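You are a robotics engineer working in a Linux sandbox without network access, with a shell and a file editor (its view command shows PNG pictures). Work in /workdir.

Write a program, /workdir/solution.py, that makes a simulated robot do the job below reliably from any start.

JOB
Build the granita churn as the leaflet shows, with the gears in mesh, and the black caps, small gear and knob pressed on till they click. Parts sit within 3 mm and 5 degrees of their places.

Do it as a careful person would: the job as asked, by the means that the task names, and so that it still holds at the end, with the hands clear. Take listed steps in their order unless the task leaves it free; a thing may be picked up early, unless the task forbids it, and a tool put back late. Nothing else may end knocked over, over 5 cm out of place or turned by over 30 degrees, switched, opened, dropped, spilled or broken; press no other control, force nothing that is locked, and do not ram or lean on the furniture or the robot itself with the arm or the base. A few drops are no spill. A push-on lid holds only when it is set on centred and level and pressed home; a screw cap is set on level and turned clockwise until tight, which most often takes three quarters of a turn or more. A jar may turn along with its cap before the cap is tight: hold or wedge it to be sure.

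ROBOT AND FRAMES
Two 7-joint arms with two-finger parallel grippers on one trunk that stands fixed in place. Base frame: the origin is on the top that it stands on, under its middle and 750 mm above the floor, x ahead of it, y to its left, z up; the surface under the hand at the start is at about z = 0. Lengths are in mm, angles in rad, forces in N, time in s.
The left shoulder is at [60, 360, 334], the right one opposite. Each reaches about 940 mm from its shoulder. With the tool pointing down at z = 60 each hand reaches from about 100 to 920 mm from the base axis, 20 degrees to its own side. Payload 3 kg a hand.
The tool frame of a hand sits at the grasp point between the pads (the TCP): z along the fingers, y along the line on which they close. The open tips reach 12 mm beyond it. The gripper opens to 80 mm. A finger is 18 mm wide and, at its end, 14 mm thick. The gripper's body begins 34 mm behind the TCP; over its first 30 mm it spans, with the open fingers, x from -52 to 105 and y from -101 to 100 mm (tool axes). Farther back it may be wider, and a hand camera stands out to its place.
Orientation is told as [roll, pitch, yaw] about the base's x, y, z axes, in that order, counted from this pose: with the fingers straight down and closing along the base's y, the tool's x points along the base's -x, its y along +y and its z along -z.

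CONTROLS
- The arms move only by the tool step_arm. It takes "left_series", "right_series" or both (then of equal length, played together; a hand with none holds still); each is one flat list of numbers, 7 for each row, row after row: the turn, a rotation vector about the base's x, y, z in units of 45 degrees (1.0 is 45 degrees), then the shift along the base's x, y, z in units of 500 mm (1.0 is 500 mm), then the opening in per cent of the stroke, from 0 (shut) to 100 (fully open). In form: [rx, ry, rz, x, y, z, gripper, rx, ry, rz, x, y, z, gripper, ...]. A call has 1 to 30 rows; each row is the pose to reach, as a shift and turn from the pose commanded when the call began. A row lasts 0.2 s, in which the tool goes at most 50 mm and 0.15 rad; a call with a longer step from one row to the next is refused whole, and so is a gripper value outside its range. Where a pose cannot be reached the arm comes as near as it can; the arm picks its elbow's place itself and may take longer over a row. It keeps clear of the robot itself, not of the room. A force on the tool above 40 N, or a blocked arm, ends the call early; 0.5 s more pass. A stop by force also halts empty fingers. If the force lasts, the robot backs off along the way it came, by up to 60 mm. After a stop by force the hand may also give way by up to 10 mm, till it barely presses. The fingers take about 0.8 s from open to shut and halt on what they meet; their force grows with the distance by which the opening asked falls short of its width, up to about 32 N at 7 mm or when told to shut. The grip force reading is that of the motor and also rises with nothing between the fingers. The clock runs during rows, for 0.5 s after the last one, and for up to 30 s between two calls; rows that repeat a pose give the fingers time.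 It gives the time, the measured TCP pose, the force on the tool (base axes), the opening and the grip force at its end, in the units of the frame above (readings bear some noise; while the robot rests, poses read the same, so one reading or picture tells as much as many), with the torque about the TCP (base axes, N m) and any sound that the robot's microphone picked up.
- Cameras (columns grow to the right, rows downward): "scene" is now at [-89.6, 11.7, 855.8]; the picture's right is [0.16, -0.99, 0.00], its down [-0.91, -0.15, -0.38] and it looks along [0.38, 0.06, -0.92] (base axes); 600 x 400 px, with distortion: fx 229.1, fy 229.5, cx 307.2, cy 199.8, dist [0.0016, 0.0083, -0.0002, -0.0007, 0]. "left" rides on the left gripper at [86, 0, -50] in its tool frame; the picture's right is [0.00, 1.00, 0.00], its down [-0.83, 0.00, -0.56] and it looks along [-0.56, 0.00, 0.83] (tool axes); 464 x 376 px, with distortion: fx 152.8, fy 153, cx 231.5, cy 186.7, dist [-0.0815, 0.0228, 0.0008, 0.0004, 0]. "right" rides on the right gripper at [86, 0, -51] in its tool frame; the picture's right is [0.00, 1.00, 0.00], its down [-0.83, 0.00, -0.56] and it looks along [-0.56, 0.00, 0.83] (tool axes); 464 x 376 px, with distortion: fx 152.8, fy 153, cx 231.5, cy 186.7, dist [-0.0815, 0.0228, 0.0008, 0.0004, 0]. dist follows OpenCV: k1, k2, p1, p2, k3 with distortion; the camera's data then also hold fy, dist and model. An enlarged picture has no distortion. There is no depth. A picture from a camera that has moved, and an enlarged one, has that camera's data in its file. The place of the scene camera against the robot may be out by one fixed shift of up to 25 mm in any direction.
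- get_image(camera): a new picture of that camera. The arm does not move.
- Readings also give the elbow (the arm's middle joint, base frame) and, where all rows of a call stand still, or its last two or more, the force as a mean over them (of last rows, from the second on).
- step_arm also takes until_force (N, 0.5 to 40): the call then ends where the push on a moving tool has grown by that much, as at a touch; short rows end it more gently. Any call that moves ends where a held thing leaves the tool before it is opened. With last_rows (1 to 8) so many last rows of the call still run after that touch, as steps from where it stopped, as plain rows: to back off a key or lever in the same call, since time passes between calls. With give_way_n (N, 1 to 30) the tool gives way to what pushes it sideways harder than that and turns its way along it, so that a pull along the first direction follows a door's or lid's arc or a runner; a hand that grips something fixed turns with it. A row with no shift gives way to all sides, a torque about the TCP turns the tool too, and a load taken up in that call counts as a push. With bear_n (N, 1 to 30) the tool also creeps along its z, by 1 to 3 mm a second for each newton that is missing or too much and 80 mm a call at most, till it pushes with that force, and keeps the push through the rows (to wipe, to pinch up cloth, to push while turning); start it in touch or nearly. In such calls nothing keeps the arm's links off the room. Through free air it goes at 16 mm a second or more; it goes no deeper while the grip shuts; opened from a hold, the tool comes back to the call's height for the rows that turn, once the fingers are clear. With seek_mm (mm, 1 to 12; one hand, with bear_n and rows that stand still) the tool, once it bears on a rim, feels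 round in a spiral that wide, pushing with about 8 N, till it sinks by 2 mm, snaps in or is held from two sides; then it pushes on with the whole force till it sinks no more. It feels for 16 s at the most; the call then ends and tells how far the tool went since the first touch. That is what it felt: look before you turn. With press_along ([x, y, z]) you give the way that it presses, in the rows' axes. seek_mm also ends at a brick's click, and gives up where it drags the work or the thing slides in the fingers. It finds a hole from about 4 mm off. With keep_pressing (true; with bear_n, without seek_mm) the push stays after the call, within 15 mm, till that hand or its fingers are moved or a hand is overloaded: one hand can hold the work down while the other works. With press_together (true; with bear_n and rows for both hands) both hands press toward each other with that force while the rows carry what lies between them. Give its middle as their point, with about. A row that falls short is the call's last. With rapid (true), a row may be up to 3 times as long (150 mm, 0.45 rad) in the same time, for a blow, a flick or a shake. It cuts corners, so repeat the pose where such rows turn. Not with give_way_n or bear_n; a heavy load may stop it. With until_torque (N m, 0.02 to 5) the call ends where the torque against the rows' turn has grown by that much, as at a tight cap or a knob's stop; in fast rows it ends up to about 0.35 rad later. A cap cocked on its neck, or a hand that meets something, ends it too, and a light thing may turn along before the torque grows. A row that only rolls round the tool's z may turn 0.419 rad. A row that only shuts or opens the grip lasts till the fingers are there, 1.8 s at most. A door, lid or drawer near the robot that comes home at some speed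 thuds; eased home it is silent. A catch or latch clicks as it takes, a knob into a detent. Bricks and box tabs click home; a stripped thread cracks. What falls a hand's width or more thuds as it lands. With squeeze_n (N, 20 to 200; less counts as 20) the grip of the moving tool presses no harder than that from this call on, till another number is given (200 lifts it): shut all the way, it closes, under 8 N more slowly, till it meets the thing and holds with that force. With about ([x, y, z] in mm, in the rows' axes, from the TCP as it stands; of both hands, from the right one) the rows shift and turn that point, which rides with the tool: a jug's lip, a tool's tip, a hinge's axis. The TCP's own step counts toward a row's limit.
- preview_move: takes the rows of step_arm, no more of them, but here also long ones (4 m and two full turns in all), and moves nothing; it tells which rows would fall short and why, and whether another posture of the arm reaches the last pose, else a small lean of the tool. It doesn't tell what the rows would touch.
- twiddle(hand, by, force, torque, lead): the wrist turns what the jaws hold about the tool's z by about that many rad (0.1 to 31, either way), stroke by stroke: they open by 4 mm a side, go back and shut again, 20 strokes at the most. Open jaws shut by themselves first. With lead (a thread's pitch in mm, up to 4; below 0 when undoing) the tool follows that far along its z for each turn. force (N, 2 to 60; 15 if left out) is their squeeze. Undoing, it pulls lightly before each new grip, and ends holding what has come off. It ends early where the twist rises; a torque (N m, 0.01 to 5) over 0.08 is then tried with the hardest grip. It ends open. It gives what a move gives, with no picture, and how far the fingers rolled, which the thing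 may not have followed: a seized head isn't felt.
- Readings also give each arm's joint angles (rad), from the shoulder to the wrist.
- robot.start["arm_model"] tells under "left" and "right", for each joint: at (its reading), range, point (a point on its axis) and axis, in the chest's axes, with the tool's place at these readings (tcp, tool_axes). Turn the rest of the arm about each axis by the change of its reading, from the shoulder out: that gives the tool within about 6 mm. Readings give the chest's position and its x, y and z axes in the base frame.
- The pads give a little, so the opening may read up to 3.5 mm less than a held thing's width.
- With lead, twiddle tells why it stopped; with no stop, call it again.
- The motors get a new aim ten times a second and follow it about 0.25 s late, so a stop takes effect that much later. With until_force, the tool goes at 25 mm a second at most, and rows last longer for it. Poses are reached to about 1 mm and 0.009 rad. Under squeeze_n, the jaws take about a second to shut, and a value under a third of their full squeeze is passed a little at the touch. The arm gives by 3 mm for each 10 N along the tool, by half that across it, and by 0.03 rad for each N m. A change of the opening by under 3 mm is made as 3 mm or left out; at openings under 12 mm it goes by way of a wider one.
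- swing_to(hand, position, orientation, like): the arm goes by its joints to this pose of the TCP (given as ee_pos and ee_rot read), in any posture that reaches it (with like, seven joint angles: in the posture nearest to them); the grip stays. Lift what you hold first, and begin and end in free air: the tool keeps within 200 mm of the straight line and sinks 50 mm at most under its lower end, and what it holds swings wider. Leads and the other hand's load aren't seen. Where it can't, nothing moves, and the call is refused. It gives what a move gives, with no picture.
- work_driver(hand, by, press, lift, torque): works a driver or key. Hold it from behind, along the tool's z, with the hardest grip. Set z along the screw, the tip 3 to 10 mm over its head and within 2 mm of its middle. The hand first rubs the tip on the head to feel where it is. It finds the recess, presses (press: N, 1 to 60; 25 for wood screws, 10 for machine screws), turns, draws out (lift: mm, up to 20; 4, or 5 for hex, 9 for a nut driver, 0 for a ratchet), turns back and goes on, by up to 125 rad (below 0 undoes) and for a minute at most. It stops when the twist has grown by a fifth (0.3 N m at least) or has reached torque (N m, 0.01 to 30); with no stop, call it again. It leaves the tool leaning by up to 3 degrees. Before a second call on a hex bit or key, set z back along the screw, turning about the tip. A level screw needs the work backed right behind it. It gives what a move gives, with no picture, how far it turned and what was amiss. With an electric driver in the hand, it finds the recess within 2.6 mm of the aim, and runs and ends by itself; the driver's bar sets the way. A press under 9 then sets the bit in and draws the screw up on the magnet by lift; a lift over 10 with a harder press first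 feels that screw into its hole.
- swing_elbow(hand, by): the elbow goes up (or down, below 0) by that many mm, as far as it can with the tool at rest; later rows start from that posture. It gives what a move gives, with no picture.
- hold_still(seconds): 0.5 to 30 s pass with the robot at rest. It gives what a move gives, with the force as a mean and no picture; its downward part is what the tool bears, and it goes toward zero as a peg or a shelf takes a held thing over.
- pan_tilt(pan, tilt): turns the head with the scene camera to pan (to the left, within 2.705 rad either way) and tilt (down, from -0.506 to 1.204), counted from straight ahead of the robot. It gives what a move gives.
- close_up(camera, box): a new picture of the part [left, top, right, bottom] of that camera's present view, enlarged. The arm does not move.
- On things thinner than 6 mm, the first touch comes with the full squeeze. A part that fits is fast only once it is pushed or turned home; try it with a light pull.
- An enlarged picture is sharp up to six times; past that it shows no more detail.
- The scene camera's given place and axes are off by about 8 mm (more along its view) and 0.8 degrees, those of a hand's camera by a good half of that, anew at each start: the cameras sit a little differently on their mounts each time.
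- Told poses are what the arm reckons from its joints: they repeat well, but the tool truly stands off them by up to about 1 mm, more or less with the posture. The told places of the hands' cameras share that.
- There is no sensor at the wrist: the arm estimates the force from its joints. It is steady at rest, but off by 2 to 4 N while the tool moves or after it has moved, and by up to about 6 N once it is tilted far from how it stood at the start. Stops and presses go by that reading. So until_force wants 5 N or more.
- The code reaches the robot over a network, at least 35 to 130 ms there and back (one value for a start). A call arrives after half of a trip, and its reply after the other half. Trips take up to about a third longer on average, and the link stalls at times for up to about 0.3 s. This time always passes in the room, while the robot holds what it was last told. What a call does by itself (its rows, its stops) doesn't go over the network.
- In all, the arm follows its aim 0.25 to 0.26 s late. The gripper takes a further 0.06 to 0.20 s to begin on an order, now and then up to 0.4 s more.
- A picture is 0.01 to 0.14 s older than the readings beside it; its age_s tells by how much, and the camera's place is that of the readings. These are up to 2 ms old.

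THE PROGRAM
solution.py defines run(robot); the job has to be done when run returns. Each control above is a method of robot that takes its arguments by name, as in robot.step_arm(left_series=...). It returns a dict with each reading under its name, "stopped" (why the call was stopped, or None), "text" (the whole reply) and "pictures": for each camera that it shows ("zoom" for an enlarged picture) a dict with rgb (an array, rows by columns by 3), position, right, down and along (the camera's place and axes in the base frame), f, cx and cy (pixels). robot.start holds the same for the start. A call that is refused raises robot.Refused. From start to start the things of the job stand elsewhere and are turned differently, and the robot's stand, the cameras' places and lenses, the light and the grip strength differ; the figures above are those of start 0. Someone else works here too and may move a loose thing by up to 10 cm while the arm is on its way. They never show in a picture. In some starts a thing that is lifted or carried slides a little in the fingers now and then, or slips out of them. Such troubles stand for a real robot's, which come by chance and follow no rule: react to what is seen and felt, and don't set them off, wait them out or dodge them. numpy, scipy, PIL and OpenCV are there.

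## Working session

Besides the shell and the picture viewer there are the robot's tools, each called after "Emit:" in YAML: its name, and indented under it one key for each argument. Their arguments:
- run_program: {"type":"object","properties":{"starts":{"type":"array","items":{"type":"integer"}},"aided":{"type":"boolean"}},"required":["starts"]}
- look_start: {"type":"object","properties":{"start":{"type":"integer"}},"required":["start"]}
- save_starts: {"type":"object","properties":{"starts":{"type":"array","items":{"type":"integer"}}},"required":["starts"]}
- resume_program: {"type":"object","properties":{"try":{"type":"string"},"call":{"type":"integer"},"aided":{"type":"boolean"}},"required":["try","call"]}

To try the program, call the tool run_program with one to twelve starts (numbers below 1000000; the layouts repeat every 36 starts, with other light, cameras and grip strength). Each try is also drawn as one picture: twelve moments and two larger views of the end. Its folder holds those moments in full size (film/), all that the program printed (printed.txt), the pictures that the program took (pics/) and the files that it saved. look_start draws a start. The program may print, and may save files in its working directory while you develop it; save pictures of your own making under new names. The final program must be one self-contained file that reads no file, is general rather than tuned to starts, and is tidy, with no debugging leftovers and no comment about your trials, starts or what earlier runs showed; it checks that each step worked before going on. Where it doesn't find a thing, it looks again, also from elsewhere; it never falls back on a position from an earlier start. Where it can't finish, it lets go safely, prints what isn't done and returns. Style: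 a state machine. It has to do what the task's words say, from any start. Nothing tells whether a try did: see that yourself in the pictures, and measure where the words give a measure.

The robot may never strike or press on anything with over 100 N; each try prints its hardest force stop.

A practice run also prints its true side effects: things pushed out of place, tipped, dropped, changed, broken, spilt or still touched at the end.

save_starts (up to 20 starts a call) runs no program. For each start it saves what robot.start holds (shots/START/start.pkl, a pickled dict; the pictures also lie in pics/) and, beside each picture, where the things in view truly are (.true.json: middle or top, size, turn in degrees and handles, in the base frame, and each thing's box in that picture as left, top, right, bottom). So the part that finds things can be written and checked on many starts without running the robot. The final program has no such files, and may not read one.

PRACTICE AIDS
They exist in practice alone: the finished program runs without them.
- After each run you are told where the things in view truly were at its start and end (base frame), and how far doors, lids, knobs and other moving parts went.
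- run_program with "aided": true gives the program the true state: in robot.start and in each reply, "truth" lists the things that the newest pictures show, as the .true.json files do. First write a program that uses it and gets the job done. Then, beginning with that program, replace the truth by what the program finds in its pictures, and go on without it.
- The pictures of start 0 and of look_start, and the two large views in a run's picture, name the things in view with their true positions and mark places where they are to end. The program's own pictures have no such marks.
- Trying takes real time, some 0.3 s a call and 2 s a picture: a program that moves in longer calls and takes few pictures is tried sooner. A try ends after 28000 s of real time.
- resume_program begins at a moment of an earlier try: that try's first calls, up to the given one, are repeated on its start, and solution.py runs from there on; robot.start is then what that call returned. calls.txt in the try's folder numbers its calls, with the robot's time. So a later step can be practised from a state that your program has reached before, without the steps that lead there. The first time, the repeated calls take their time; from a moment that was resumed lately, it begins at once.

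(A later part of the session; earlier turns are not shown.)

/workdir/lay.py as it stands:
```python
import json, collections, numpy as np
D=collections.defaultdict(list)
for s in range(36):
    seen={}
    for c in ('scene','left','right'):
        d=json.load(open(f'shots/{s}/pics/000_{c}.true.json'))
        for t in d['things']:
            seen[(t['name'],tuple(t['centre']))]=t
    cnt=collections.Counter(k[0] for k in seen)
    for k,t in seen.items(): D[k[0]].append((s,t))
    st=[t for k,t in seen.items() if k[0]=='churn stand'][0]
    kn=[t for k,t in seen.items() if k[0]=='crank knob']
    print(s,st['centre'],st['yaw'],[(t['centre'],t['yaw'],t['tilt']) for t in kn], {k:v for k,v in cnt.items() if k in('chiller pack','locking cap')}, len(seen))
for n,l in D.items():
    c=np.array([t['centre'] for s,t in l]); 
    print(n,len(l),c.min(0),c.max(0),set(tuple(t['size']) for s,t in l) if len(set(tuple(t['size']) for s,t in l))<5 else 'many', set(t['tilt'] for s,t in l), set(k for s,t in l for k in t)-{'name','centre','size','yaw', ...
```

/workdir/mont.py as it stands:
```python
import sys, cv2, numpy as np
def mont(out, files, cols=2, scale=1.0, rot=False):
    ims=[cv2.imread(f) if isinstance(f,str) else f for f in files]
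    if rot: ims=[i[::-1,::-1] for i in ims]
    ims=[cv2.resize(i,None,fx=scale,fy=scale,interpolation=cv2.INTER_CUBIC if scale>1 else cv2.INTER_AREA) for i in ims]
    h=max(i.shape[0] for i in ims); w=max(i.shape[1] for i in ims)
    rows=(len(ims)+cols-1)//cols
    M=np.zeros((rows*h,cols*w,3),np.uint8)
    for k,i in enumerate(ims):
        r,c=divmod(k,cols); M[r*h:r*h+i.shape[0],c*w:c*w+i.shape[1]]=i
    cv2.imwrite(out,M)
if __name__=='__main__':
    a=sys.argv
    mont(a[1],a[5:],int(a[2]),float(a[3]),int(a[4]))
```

View /tmp/m0.png

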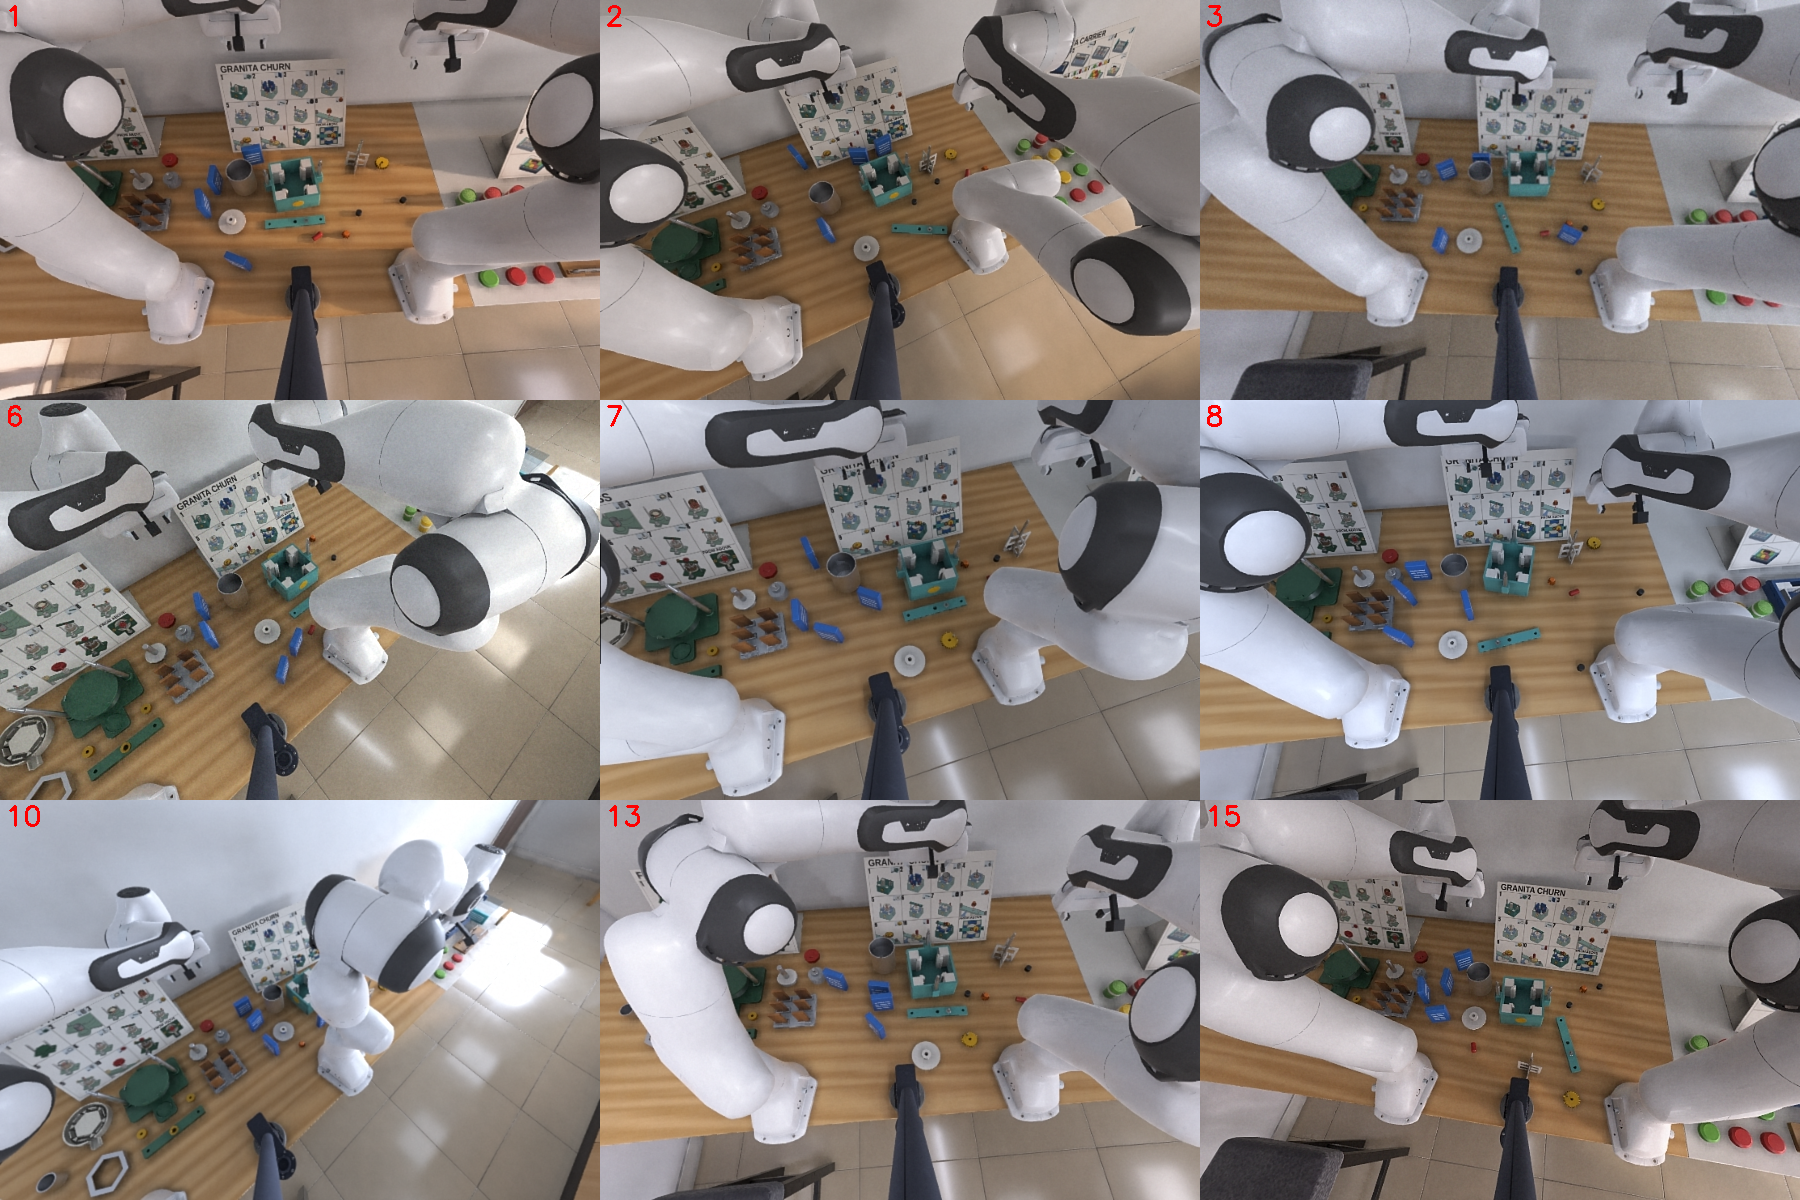

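View /tmp/m1.png

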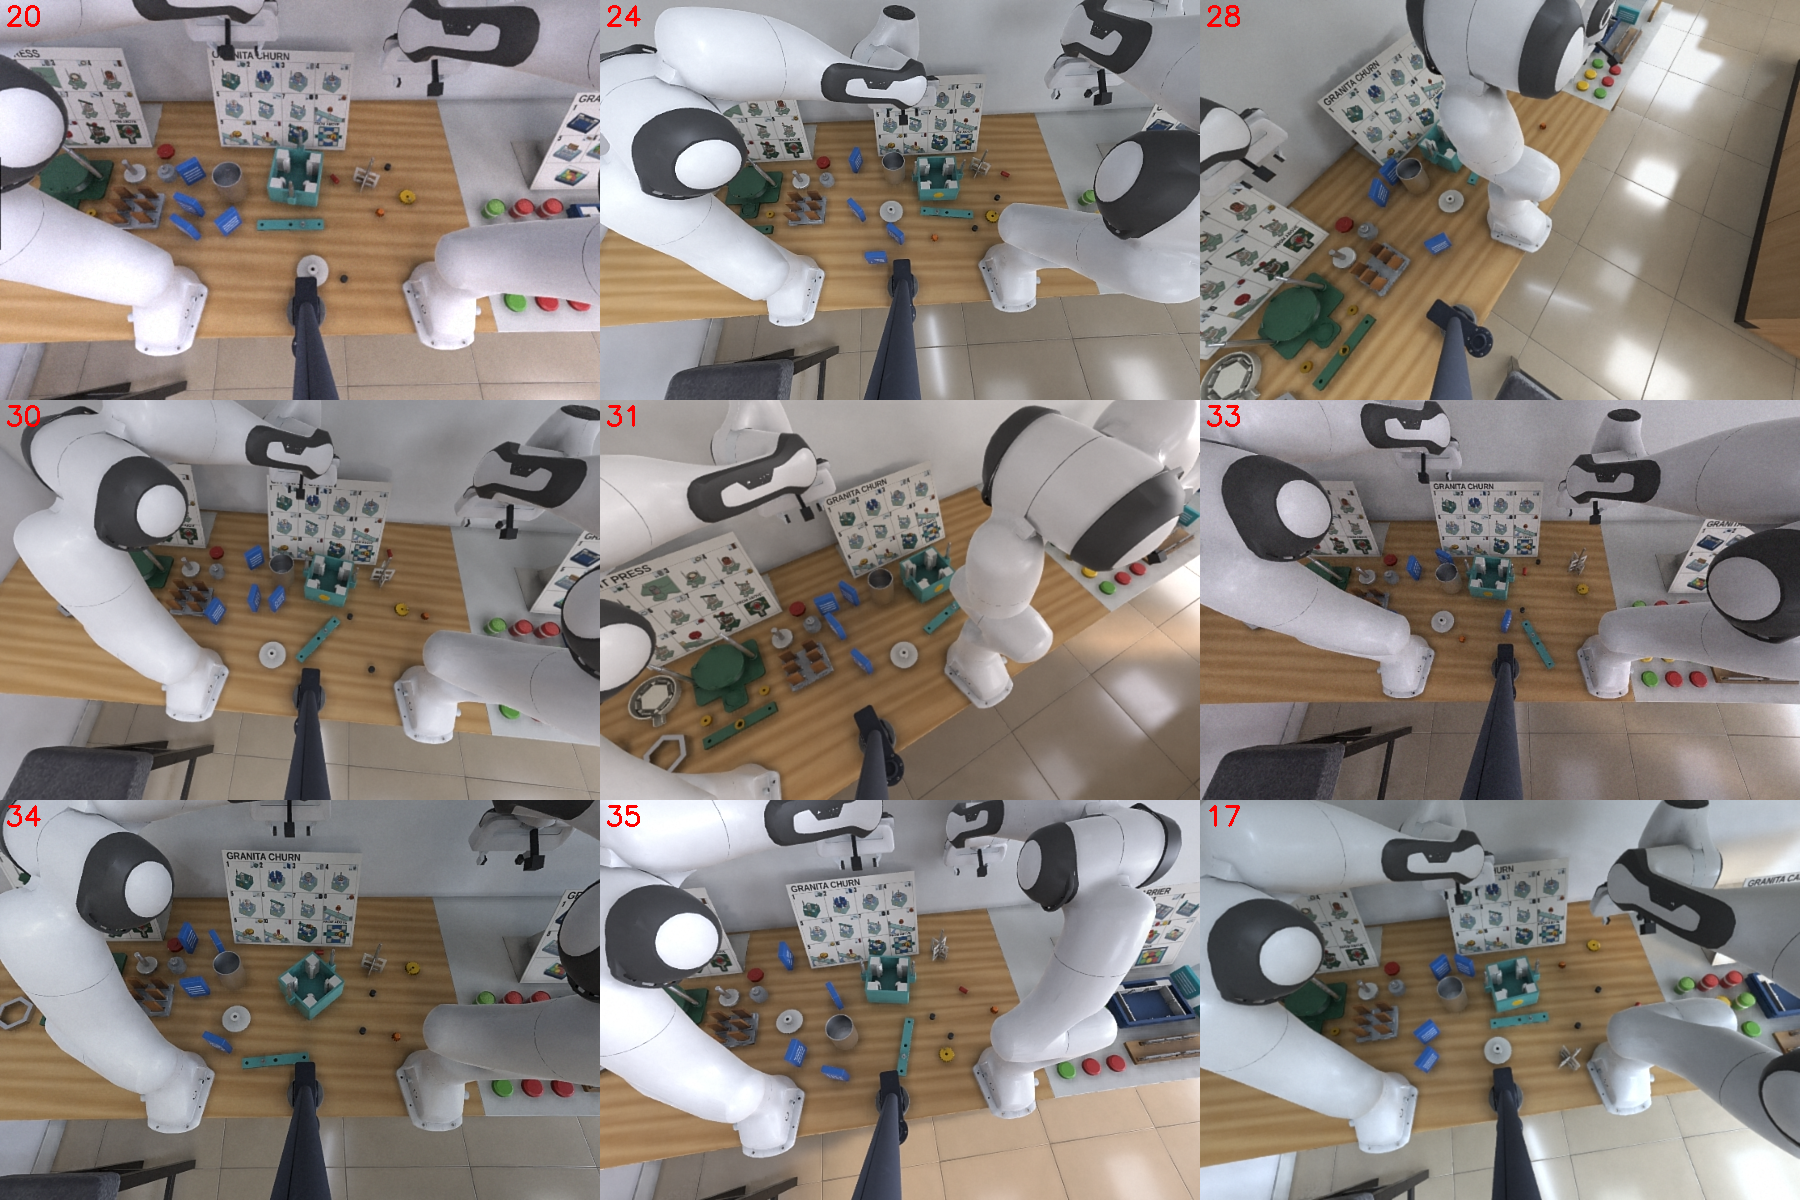

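```bash
mkdir -p /workdir/dev; cd /workdir; mv mont.py lay.py dev/; cat > dev/x0.py <<'EOF'
"""quick exploration helpers"""
import numpy as np, pickle
from scipy.spatial.transform import Rotation as Rot
R0=np.diag([-1.,1,-1])
def rpy2R(r): return Rot.from_euler('xyz',r).as_matrix()@R0
def R2rpy(R): return Rot.from_matrix(R@R0).as_euler('xyz')
def project(cam,P):
    P=np.atleast_2d(P)-cam['position']
    z=P@cam['along']; x=P@cam['right']/z; y=P@cam['down']/z
    if 'dist' in cam:
        k1,k2,p1,p2,k3=cam['dist']; r2=x*x+y*y; g=1+k1*r2+k2*r2*r2+k3*r2**3
        x,y=x*g+2*p1*x*y+p2*(r2+2*x*x), y*g+p1*(r2+2*y*y)+2*p2*x*y
    return np.stack([cam['cx']+cam['f']*x,cam['cy']+cam.get('fy',cam['f'])*y],1)
class X:
    def __init__(s,robot):
        s.r=robot; s.last=robot.start; s.grip={'left':100,'right':100}; s.shots=[]
        s.mount={}
        for h in s.grip:
            p,R=s.pose(h); c=robot.start['pictures'][h]
            s.mount[h]={k:(R.T@(c[k]-(p if k=='position' else 0)) if k in('position','right','down','along') else c[k]) for k in c if k!='rgb'}
    def pose(s,h): return np.array(s.last[h+'_ee_pos']),rpy2R(s.last[h+'_ee_rot'])
    def cam(s,h):
        p,R=s.pose(h); m=dict(s.mount[h])
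        for k in('right','down','along'): m[k]=R@m[k]
        m['position']=p+R@m['position']; return m
    def move(s,h,p=None,rpy=None,grip=None,step=40,R=None,**kw):
        p0,Ra=s.pose(h)
        d=np.zeros(3) if p is None else np.array(p,float)-p0
        if rpy is not None: R=rpy2R(rpy)
        w=np.zeros(3) if R is None else Rot.from_matrix(R@Ra.T).as_rotvec()
        if grip is not None: s.grip[h]=grip
        n=int(max(1,np.ceil(np.linalg.norm(d)/step),np.ceil(np.linalg.norm(w)/0.13)))
        n=min(n,30)
        rows=[]
        for i in range(1,n+1): rows+=list(w*i/n/(np.pi/4))+list(d*i/n/500)+[s.grip[h]]
        s.last=s.r.step_arm(**{h+'_series':[float(v) for v in rows]},**kw)
        if s.last['stopped']: print('STOP',h,p,s.last['stopped'])
        return s.last
    def keep(s,tag,h,pic):
        d=dict(pic); d['tag']=tag; d['cam']=h; d['state']={k:v for k,v in s.last.items() if k not in('pictures','text')}
        s.shots.append(d); return d
    def pic(s,h,tag=''):
        return s.keep(tag,h,s.r.get_image(camera=h)['pictures'][h])
    def zoom(s,h,P,rad,tag=''):
        c=s.cam(h); u=project(c,P)[0]
        r=max(31,rad*c['f']/((np.array(P)-c['position'])@c['along']))
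        box=[max(0,u[0]-r*1.23),max(0,u[1]-r),min(464,u[0]+r*1.23),min(376,u[1]+r)]
        return s.keep(tag,h,s.r.close_up(camera=h,box=[int(round(b)) for b in box])['pictures']['zoom'])
    def view(s,h,P,yaw,z,back,pitch=0):
        """TCP at height z, `back` mm short of P along the heading"""
        return s.move(h,[P[0]-back*np.cos(yaw),P[1]-back*np.sin(yaw),z],[0,pitch,yaw])
    def save(s): pickle.dump(s.shots,open('shots.pkl','wb'))
EOF
cat > solution.py <<'EOF'
import sys; sys.path.insert(0,'/workdir/dev')
from x0 import *
def run(robot):
    x=X(robot)
    print(robot.start.get('truth'))
    x.move('left',[400,400,400])
    h='right'
    parts={'sgear':([351,-253,11],18),'knob':([276,-315,9],22),'lgear':([233,-217,13],32),'cap':([221,-106,9],16)}
    x.move(h,[300,-250,200])
    for n,(P,r) in parts.items():
        for yaw,z,back in ((0,70,-50),(0,40,50),(1.2,40,50)):
            if n=='cap' and yaw>0: continue
            x.move(h,[*x.pose(h)[0][:2],150]); x.view(h,P,yaw,150,back)
            x.view(h,P,yaw,z if n!='cap' else 90,back); x.zoom(h,P,r,n)
    x.move(h,[*x.pose(h)[0][:2],220])
    P=[455,-192,75]
    for yaw,z,back in ((0,200,-60),(0,170,70),(1.2,170,70)):
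        x.view(h,P,yaw,220,back); x.view(h,P,yaw,z,back); x.zoom(h,P,85,'paddle'); x.zoom(h,[455,-192,135],20,'ptop')
    x.move(h,[*x.pose(h)[0][:2],250])
    P=[391,16,82]
    for yaw,z,back in ((0,230,-70),(0,200,60),(0.8,200,60),(1.57,200,80)):
        x.view(h,P,yaw,250,back); x.view(h,P,yaw,z,back); x.zoom(h,P,110,'stand'); x.zoom(h,[391,-69,140],25,'post'); x.zoom(h,[436,61,60],45,'corner')
    P=[147,20,13]
    x.view(h,P,0,200,-120);x.zoom(h,P,100,'bridge');x.zoom(h,[140,5,13],30,'bridge')
    x.save()
EOF
```

```text
(no output)
```

Emit:
run_program:
  starts: [0]
  aided: true

```text
start 0: the program ran to its end; ended at 64 s after 83 calls; force stops 0; side effects: none; picture: runs/004_start0/film.png
truly, at the start (base frame, mm): churn stand middle [391.0, 16.0, 82.0], turned -91.0 degrees; chiller pack middle [246.0, 17.0, 47.0], turned -96.0 degrees; chiller pack middle [402.0, 329.0, 47.0], turned 159.0 degrees; chiller pack middle [260.0, 122.0, 47.0], turned -88.0 degrees; chiller pack middle [153.0, 188.0, 47.0], turned 117.0 degrees; freezing can middle [433.0, 212.0, 53.0], turned 134.0 degrees; churn paddle middle [455.0, -192.0, 75.0], turned -15.0 degrees; can lid middle [204.0, 337.0, 14.0], turned 14.0 degrees; gear bridge middle [147.0, 20.0, 13.0], turned -114.0 degrees; large gear middle [233.0, -217.0, 13.0], turned -87.0 degrees; locking cap middle [221.0, -106.0, 9.0], turned -68.0 degrees; locking cap middle [55.0, -239.0, 9.0], turned -131.0 degrees; small gear middle [351.0, -253.0, 11.0], turned 113.0 degrees; crank knob middle [276.0, -315.0, 9.0], turned -19.0 degrees; leaflet middle [621.0, 86.0, 133.0], turned -89.0 degrees; granita pot middle [280.0, -565.0, 28.0], turned -90.0 degrees
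truly, at the end (base frame, mm): churn stand middle [391.0, 16.0, 82.0], turned -91.0 degrees; chiller pack middle [246.0, 17.0, 47.0], turned -96.0 degrees; chiller pack middle [402.0, 329.0, 47.0], turned 159.0 degrees; chiller pack middle [260.0, 122.0, 47.0], turned -88.0 degrees; chiller pack middle [153.0, 188.0, 47.0], turned 117.0 degrees; freezing can middle [433.0, 212.0, 53.0], turned 134.0 degrees; churn paddle middle [455.0, -192.0, 75.0], turned -15.0 degrees; can lid middle [204.0, 337.0, 14.0], turned 14.0 degrees; gear bridge middle [147.0, 20.0, 13.0], turned -114.0 degrees; large gear middle [233.0, -217.0, 13.0], turned -87.0 degrees; locking cap middle [221.0, -106.0, 9.0], turned -68.0 degrees; small gear middle [351.0, -253.0, 11.0], turned 113.0 degrees; crank knob middle [276.0, -315.0, 9.0], turned -19.0 degrees; oak stave middle [340.0, 464.0, 47.0], turned -90.0 degrees; press spindle middle [425.0, 435.0, 31.0], turned -90.0 degrees; leaflet middle [621.0, 86.0, 133.0], turned -89.0 degrees
[{'name': 'churn stand', 'centre': [391.0, 16.0, 82.0], 'size': [192.0, 149.0, 163.0], 'yaw': -91.0, 'tilt': 0, 'foot_top_z': [0.0, 163.0]}, {'name': 'chiller pack', 'centre': [246.0, 17.0, 47.0], 'size': [66.0, 20.0, 94.0], 'yaw': -96.0, 'tilt': 0, 'foot_top_z': [0.0, 94.0]}, {'name': 'chiller pack', 'centre': [402.0, 329.0, 47.0], 'size': [66.0, 20.0, 94.0], 'yaw': 159.0, 'tilt': 0, 'foot_top_z': [0.0, 94.0]}, {'name': 'chiller pack', 'centre': [260.0, 122.0, 47.0], 'size': [66.0, 20.0, 94.0], 'yaw': -88.0, 'tilt': 0, 'foot_top_z': [0.0, 94.0]}, {'name': 'chiller pack', 'centre': [153.0, 188.0, 47.0], 'size': [66.0, 20.0, 94.0], 'yaw': 117.0, 'tilt': 0, 'foot_top_z': [0.0, 94.0]}, {'name': 'freezing can', 'centre': [433.0, 212.0, 53.0], 'size': [84.0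, 84.0, 105.0], 'yaw': 134.0, 'tilt': 0, 'foot_top_z': [0.0, 105.0]}, {'name': 'churn paddle', 'centre': [455.0, -192.0, 75.0], 'size': [74.0, 74.0, 149.0], 'yaw': -15.0, 'tilt': 0, 'foot_top_z': [0.0, 149.0]}, {'name': 'can lid', 'centre': [204.0, 337.0, 14.0], 'size': [86.0, 86.0, 27.0], 'yaw': 14.0, 'tilt': 0, 'foot_top_z': [0.0, 27.0]}, {'name': 'gear bridge', 'centre': [147.0, 20.0, 13.0], 'size': [198.0, 30.0, 26.0], 'yaw': -114.0, 'tilt': 0, 'foot_top_z': [0.0, 26.0]}, {'name': 'large gear', 'centre': [233.0, -217.0, 13.0], 'size': [51.0, 51.0, 26.0], 'yaw': -87.0, 'tilt': 0, 'foot_top_z': [0.0, 26.0]}, {'name': 'locking cap', 'centre': [221.0, -106.0, 9.0], 'size': [20.0, 20.0, 18.0], 'yaw': -68.0, 'tilt': 0, 'foot_top_z': [0.0, 18.0]}, {'name': 'locking cap', 'centre': [55.0, -239.0, 9.0], 'size': [20.0, 20.0, 18.0], 'yaw': -131.0, 'tilt': 0, 'foot_top_z': [0.0, 18.0]}, {'name': 'small gear', 'centre': [351.0, -253.0, 11.0], 'size': [27.0, 27.0, 22.0], 'yaw': 113.0, 'tilt': 0, 'foot_top_z': [0.0, 22.0]}, {'name': 'crank knob', 'centre': [276.0, -315.0, 9.0], 'size': [19.0, 19.0, 33.0], 'yaw': -19.0, 'tilt': 87, 'foot_top_z': [-2.0, 19.0]}, {'name': 'leaflet', 'centre': [621.0, 86.0, 133.0], 'size': [420.0, 193.0, 265.0], 'yaw': -89.0, 'tilt': 0, 'foot_top_z': [0.0, 265.0]}, {'name': 'granita pot', 'centre': [280.0, -565.0, 28.0], 'size': [47.0, 47.0, 55.0], 'yaw': -90.0, 'tilt': 0, 'foot_top_z': [0.0, 55.0]}]
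```

```bash
cd /workdir; cat > dev/show.py <<'EOF'
import sys,pickle,cv2,numpy as np
sys.path.insert(0,'/workdir/dev')
from mont import mont
# show.py run idxs cols scale
S=pickle.load(open(sys.argv[1]+'/shots.pkl','rb'))
idx=eval(sys.argv[2]); ims=[]
for i in idx:
    im=S[i]['rgb'][::-1,::-1,::-1].copy()
    im=(255*(im/255.)**0.75).astype(np.uint8)
    cv2.putText(im,f"{i} {S[i]['tag']}",(3,14),0,0.5,(0,255,0),1); ims.append(im)
mont('/tmp/a.png',ims,int(sys.argv[3]),float(sys.argv[4]))
print(len(S))
EOF
python3 dev/show.py runs/004_start0 "range(0,11)" 4 1
```

```text
31
```

View /tmp/a.png

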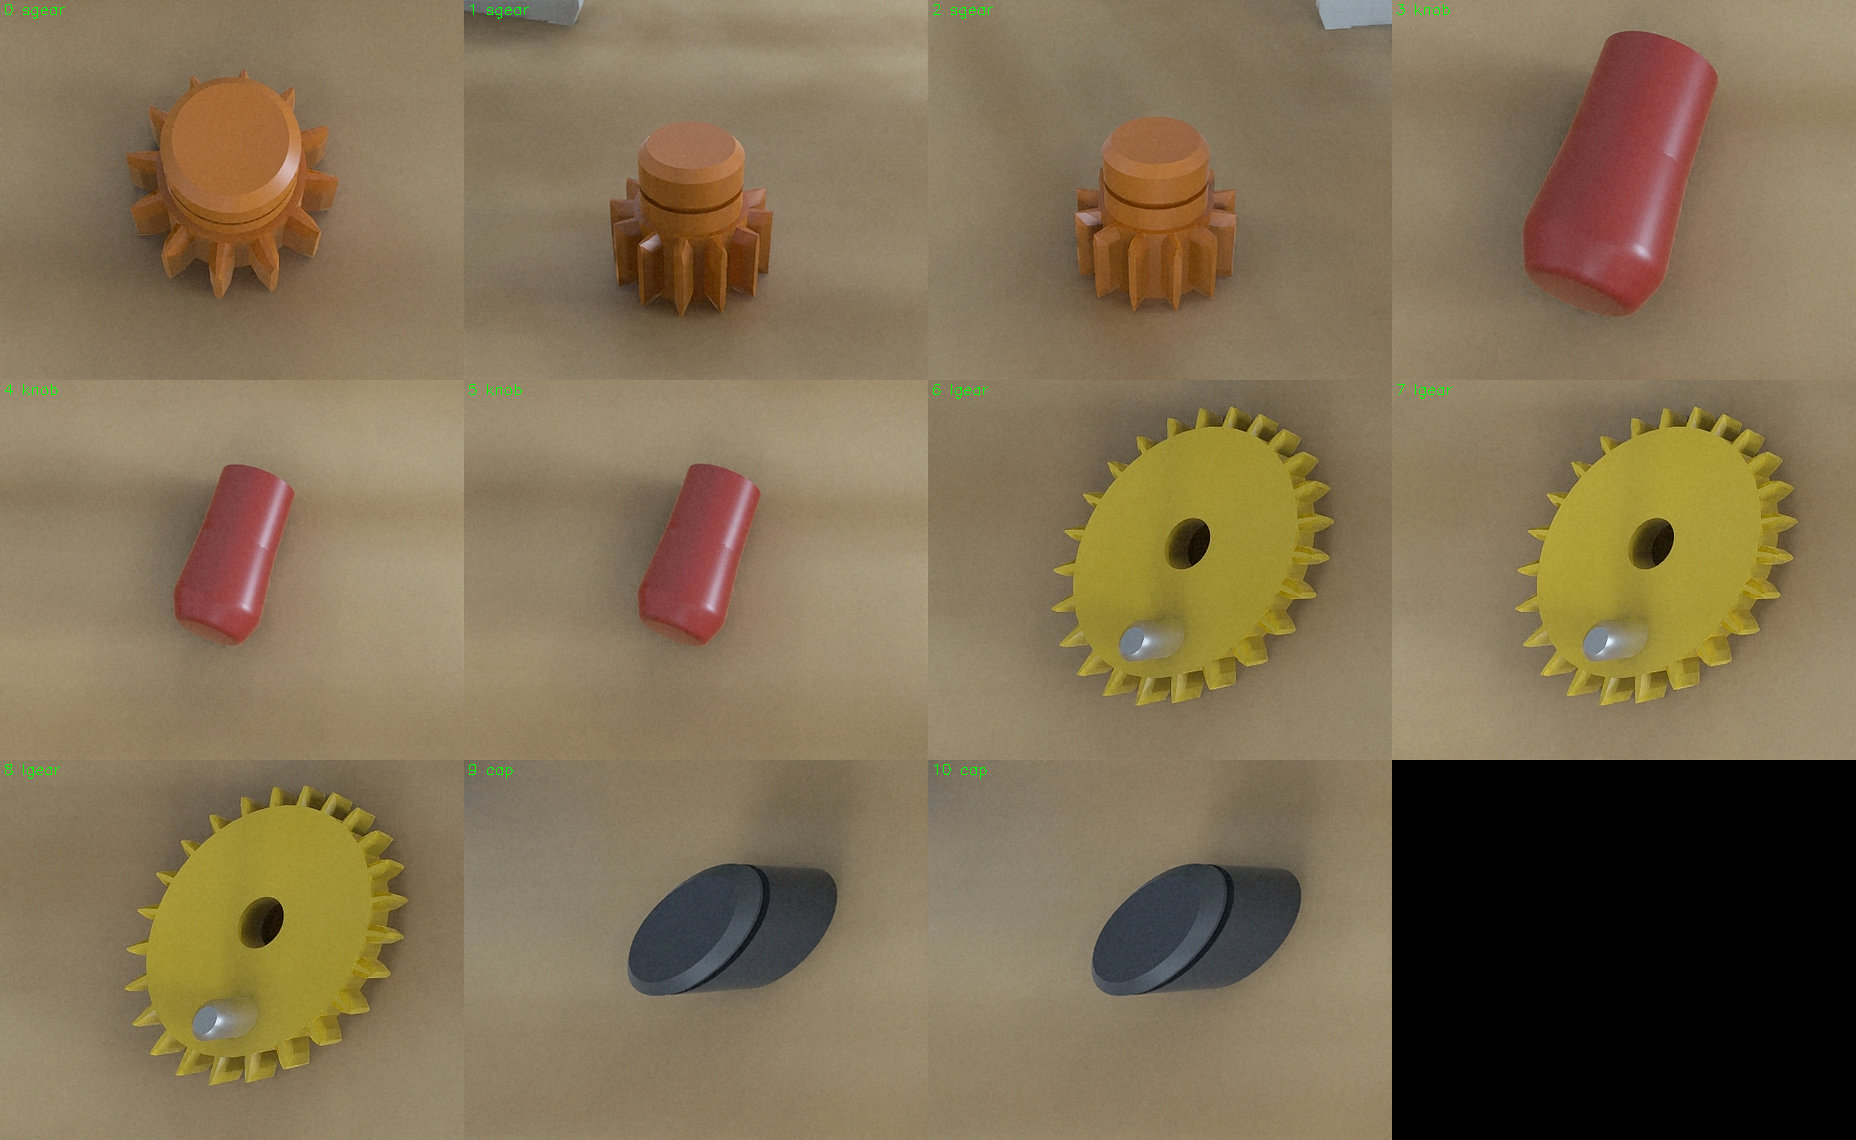

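```bash
cd /workdir; python3 dev/show.py runs/004_start0 "[11,12,13,14,15,16,29,30]" 4 1; cp /tmp/a.png /tmp/b.png;  python3 dev/show.py runs/004_start0 "range(17,29)" 4 1; python3 - <<'EOF'
import pickle
S=pickle.load(open('/workdir/runs/004_start0/shots.pkl','rb'))
for i in (3,4,6,9,11,17): print(i,S[i]['state']['right_ee_pos'],S[i]['state']['right_ee_rot'],S[i]['state']['right_joint angles'],S[i]['state']['stopped'])
print({k:v for k,v in S[6]['state'].items() if k!='truth'})
EOF
```

```text
31
31
3 [325.6, -314.6, 71.0] [-0.005, 0.005, 0.0] [-1.031, -0.829, 1.714, 2.96, 1.534, 0.817, -0.777] None
4 [317.7, -314.3, 149.5] [-0.005, 0.005, 0.0] [-0.766, -1.265, 1.368, 3.03, 1.328, 1.29, -0.651] None
6 [313.5, -302.4, 150.5] [-0.005, 0.003, 0.009] [-0.744, -1.429, 1.419, 3.03, 1.396, 1.447, -0.639] None
9 [313.2, -301.1, 150.3] [-0.005, 0.003, 0.009] [-0.738, -1.428, 1.419, 3.028, 1.396, 1.447, -0.634] None
11 [514.5, -192.4, 200.1] [0.0, 0.002, -0.002] [-1.269, -0.955, 1.539, 2.34, 1.082, 1.178, -0.377] None
17 [460.3, 15.7, 230.3] [0.002, 0.0, -0.002] [-1.047, -1.019, 1.567, 2.1, 1.082, 1.307, 0.063] None
{'stopped': None, 'clock': 28.5, 'left_ee_pos': [400.1, 400.0, 399.8], 'left_ee_rot': [0.0, 0.0, 0.0], 'left_force': [0.2, -1.5, 1.0], 'left_wrist_torque': [0.3, 0.05, 0.02], 'left_finger_gap': 79.9, 'left_finger_force': 0.1, 'left_joint angles': [0.127, -0.705, -0.197, 2.531, -0.133, 1.309, 0.01], 'left_elbow': [-79.9, 394.0, 627.0], 'right_ee_pos': [313.5, -302.4, 150.5], 'right_ee_rot': [-0.005, 0.003, 0.009], 'right_force': [0.9, -0.6, 0.6], 'right_wrist_torque': [0.18, 0.04, 0.16], 'right_finger_gap': 79.9, 'right_finger_force': 0.1, 'right_joint angles': [-0.744, -1.429, 1.419, 3.03, 1.396, 1.447, -0.639], 'right_elbow': [-114.0, -89.0, 391.0], 'right hand out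 of reach, approached as far as the arm can': "row 1 (row 1: the arm would meet the robot's body; short by 30.0 mm and 0.0 rad)", "right joints allow a turn about the tool's z of": [0.0, -2.967], 'chest position': [-0.0, -0.1, 334.1], 'chest axes': [[1.0, 0.0, 0.0], [0.0, 1.0, 0.0], [0.0, 0.0, 1.0]], 'head pan, tilt': [0.164, 1.176]}
```

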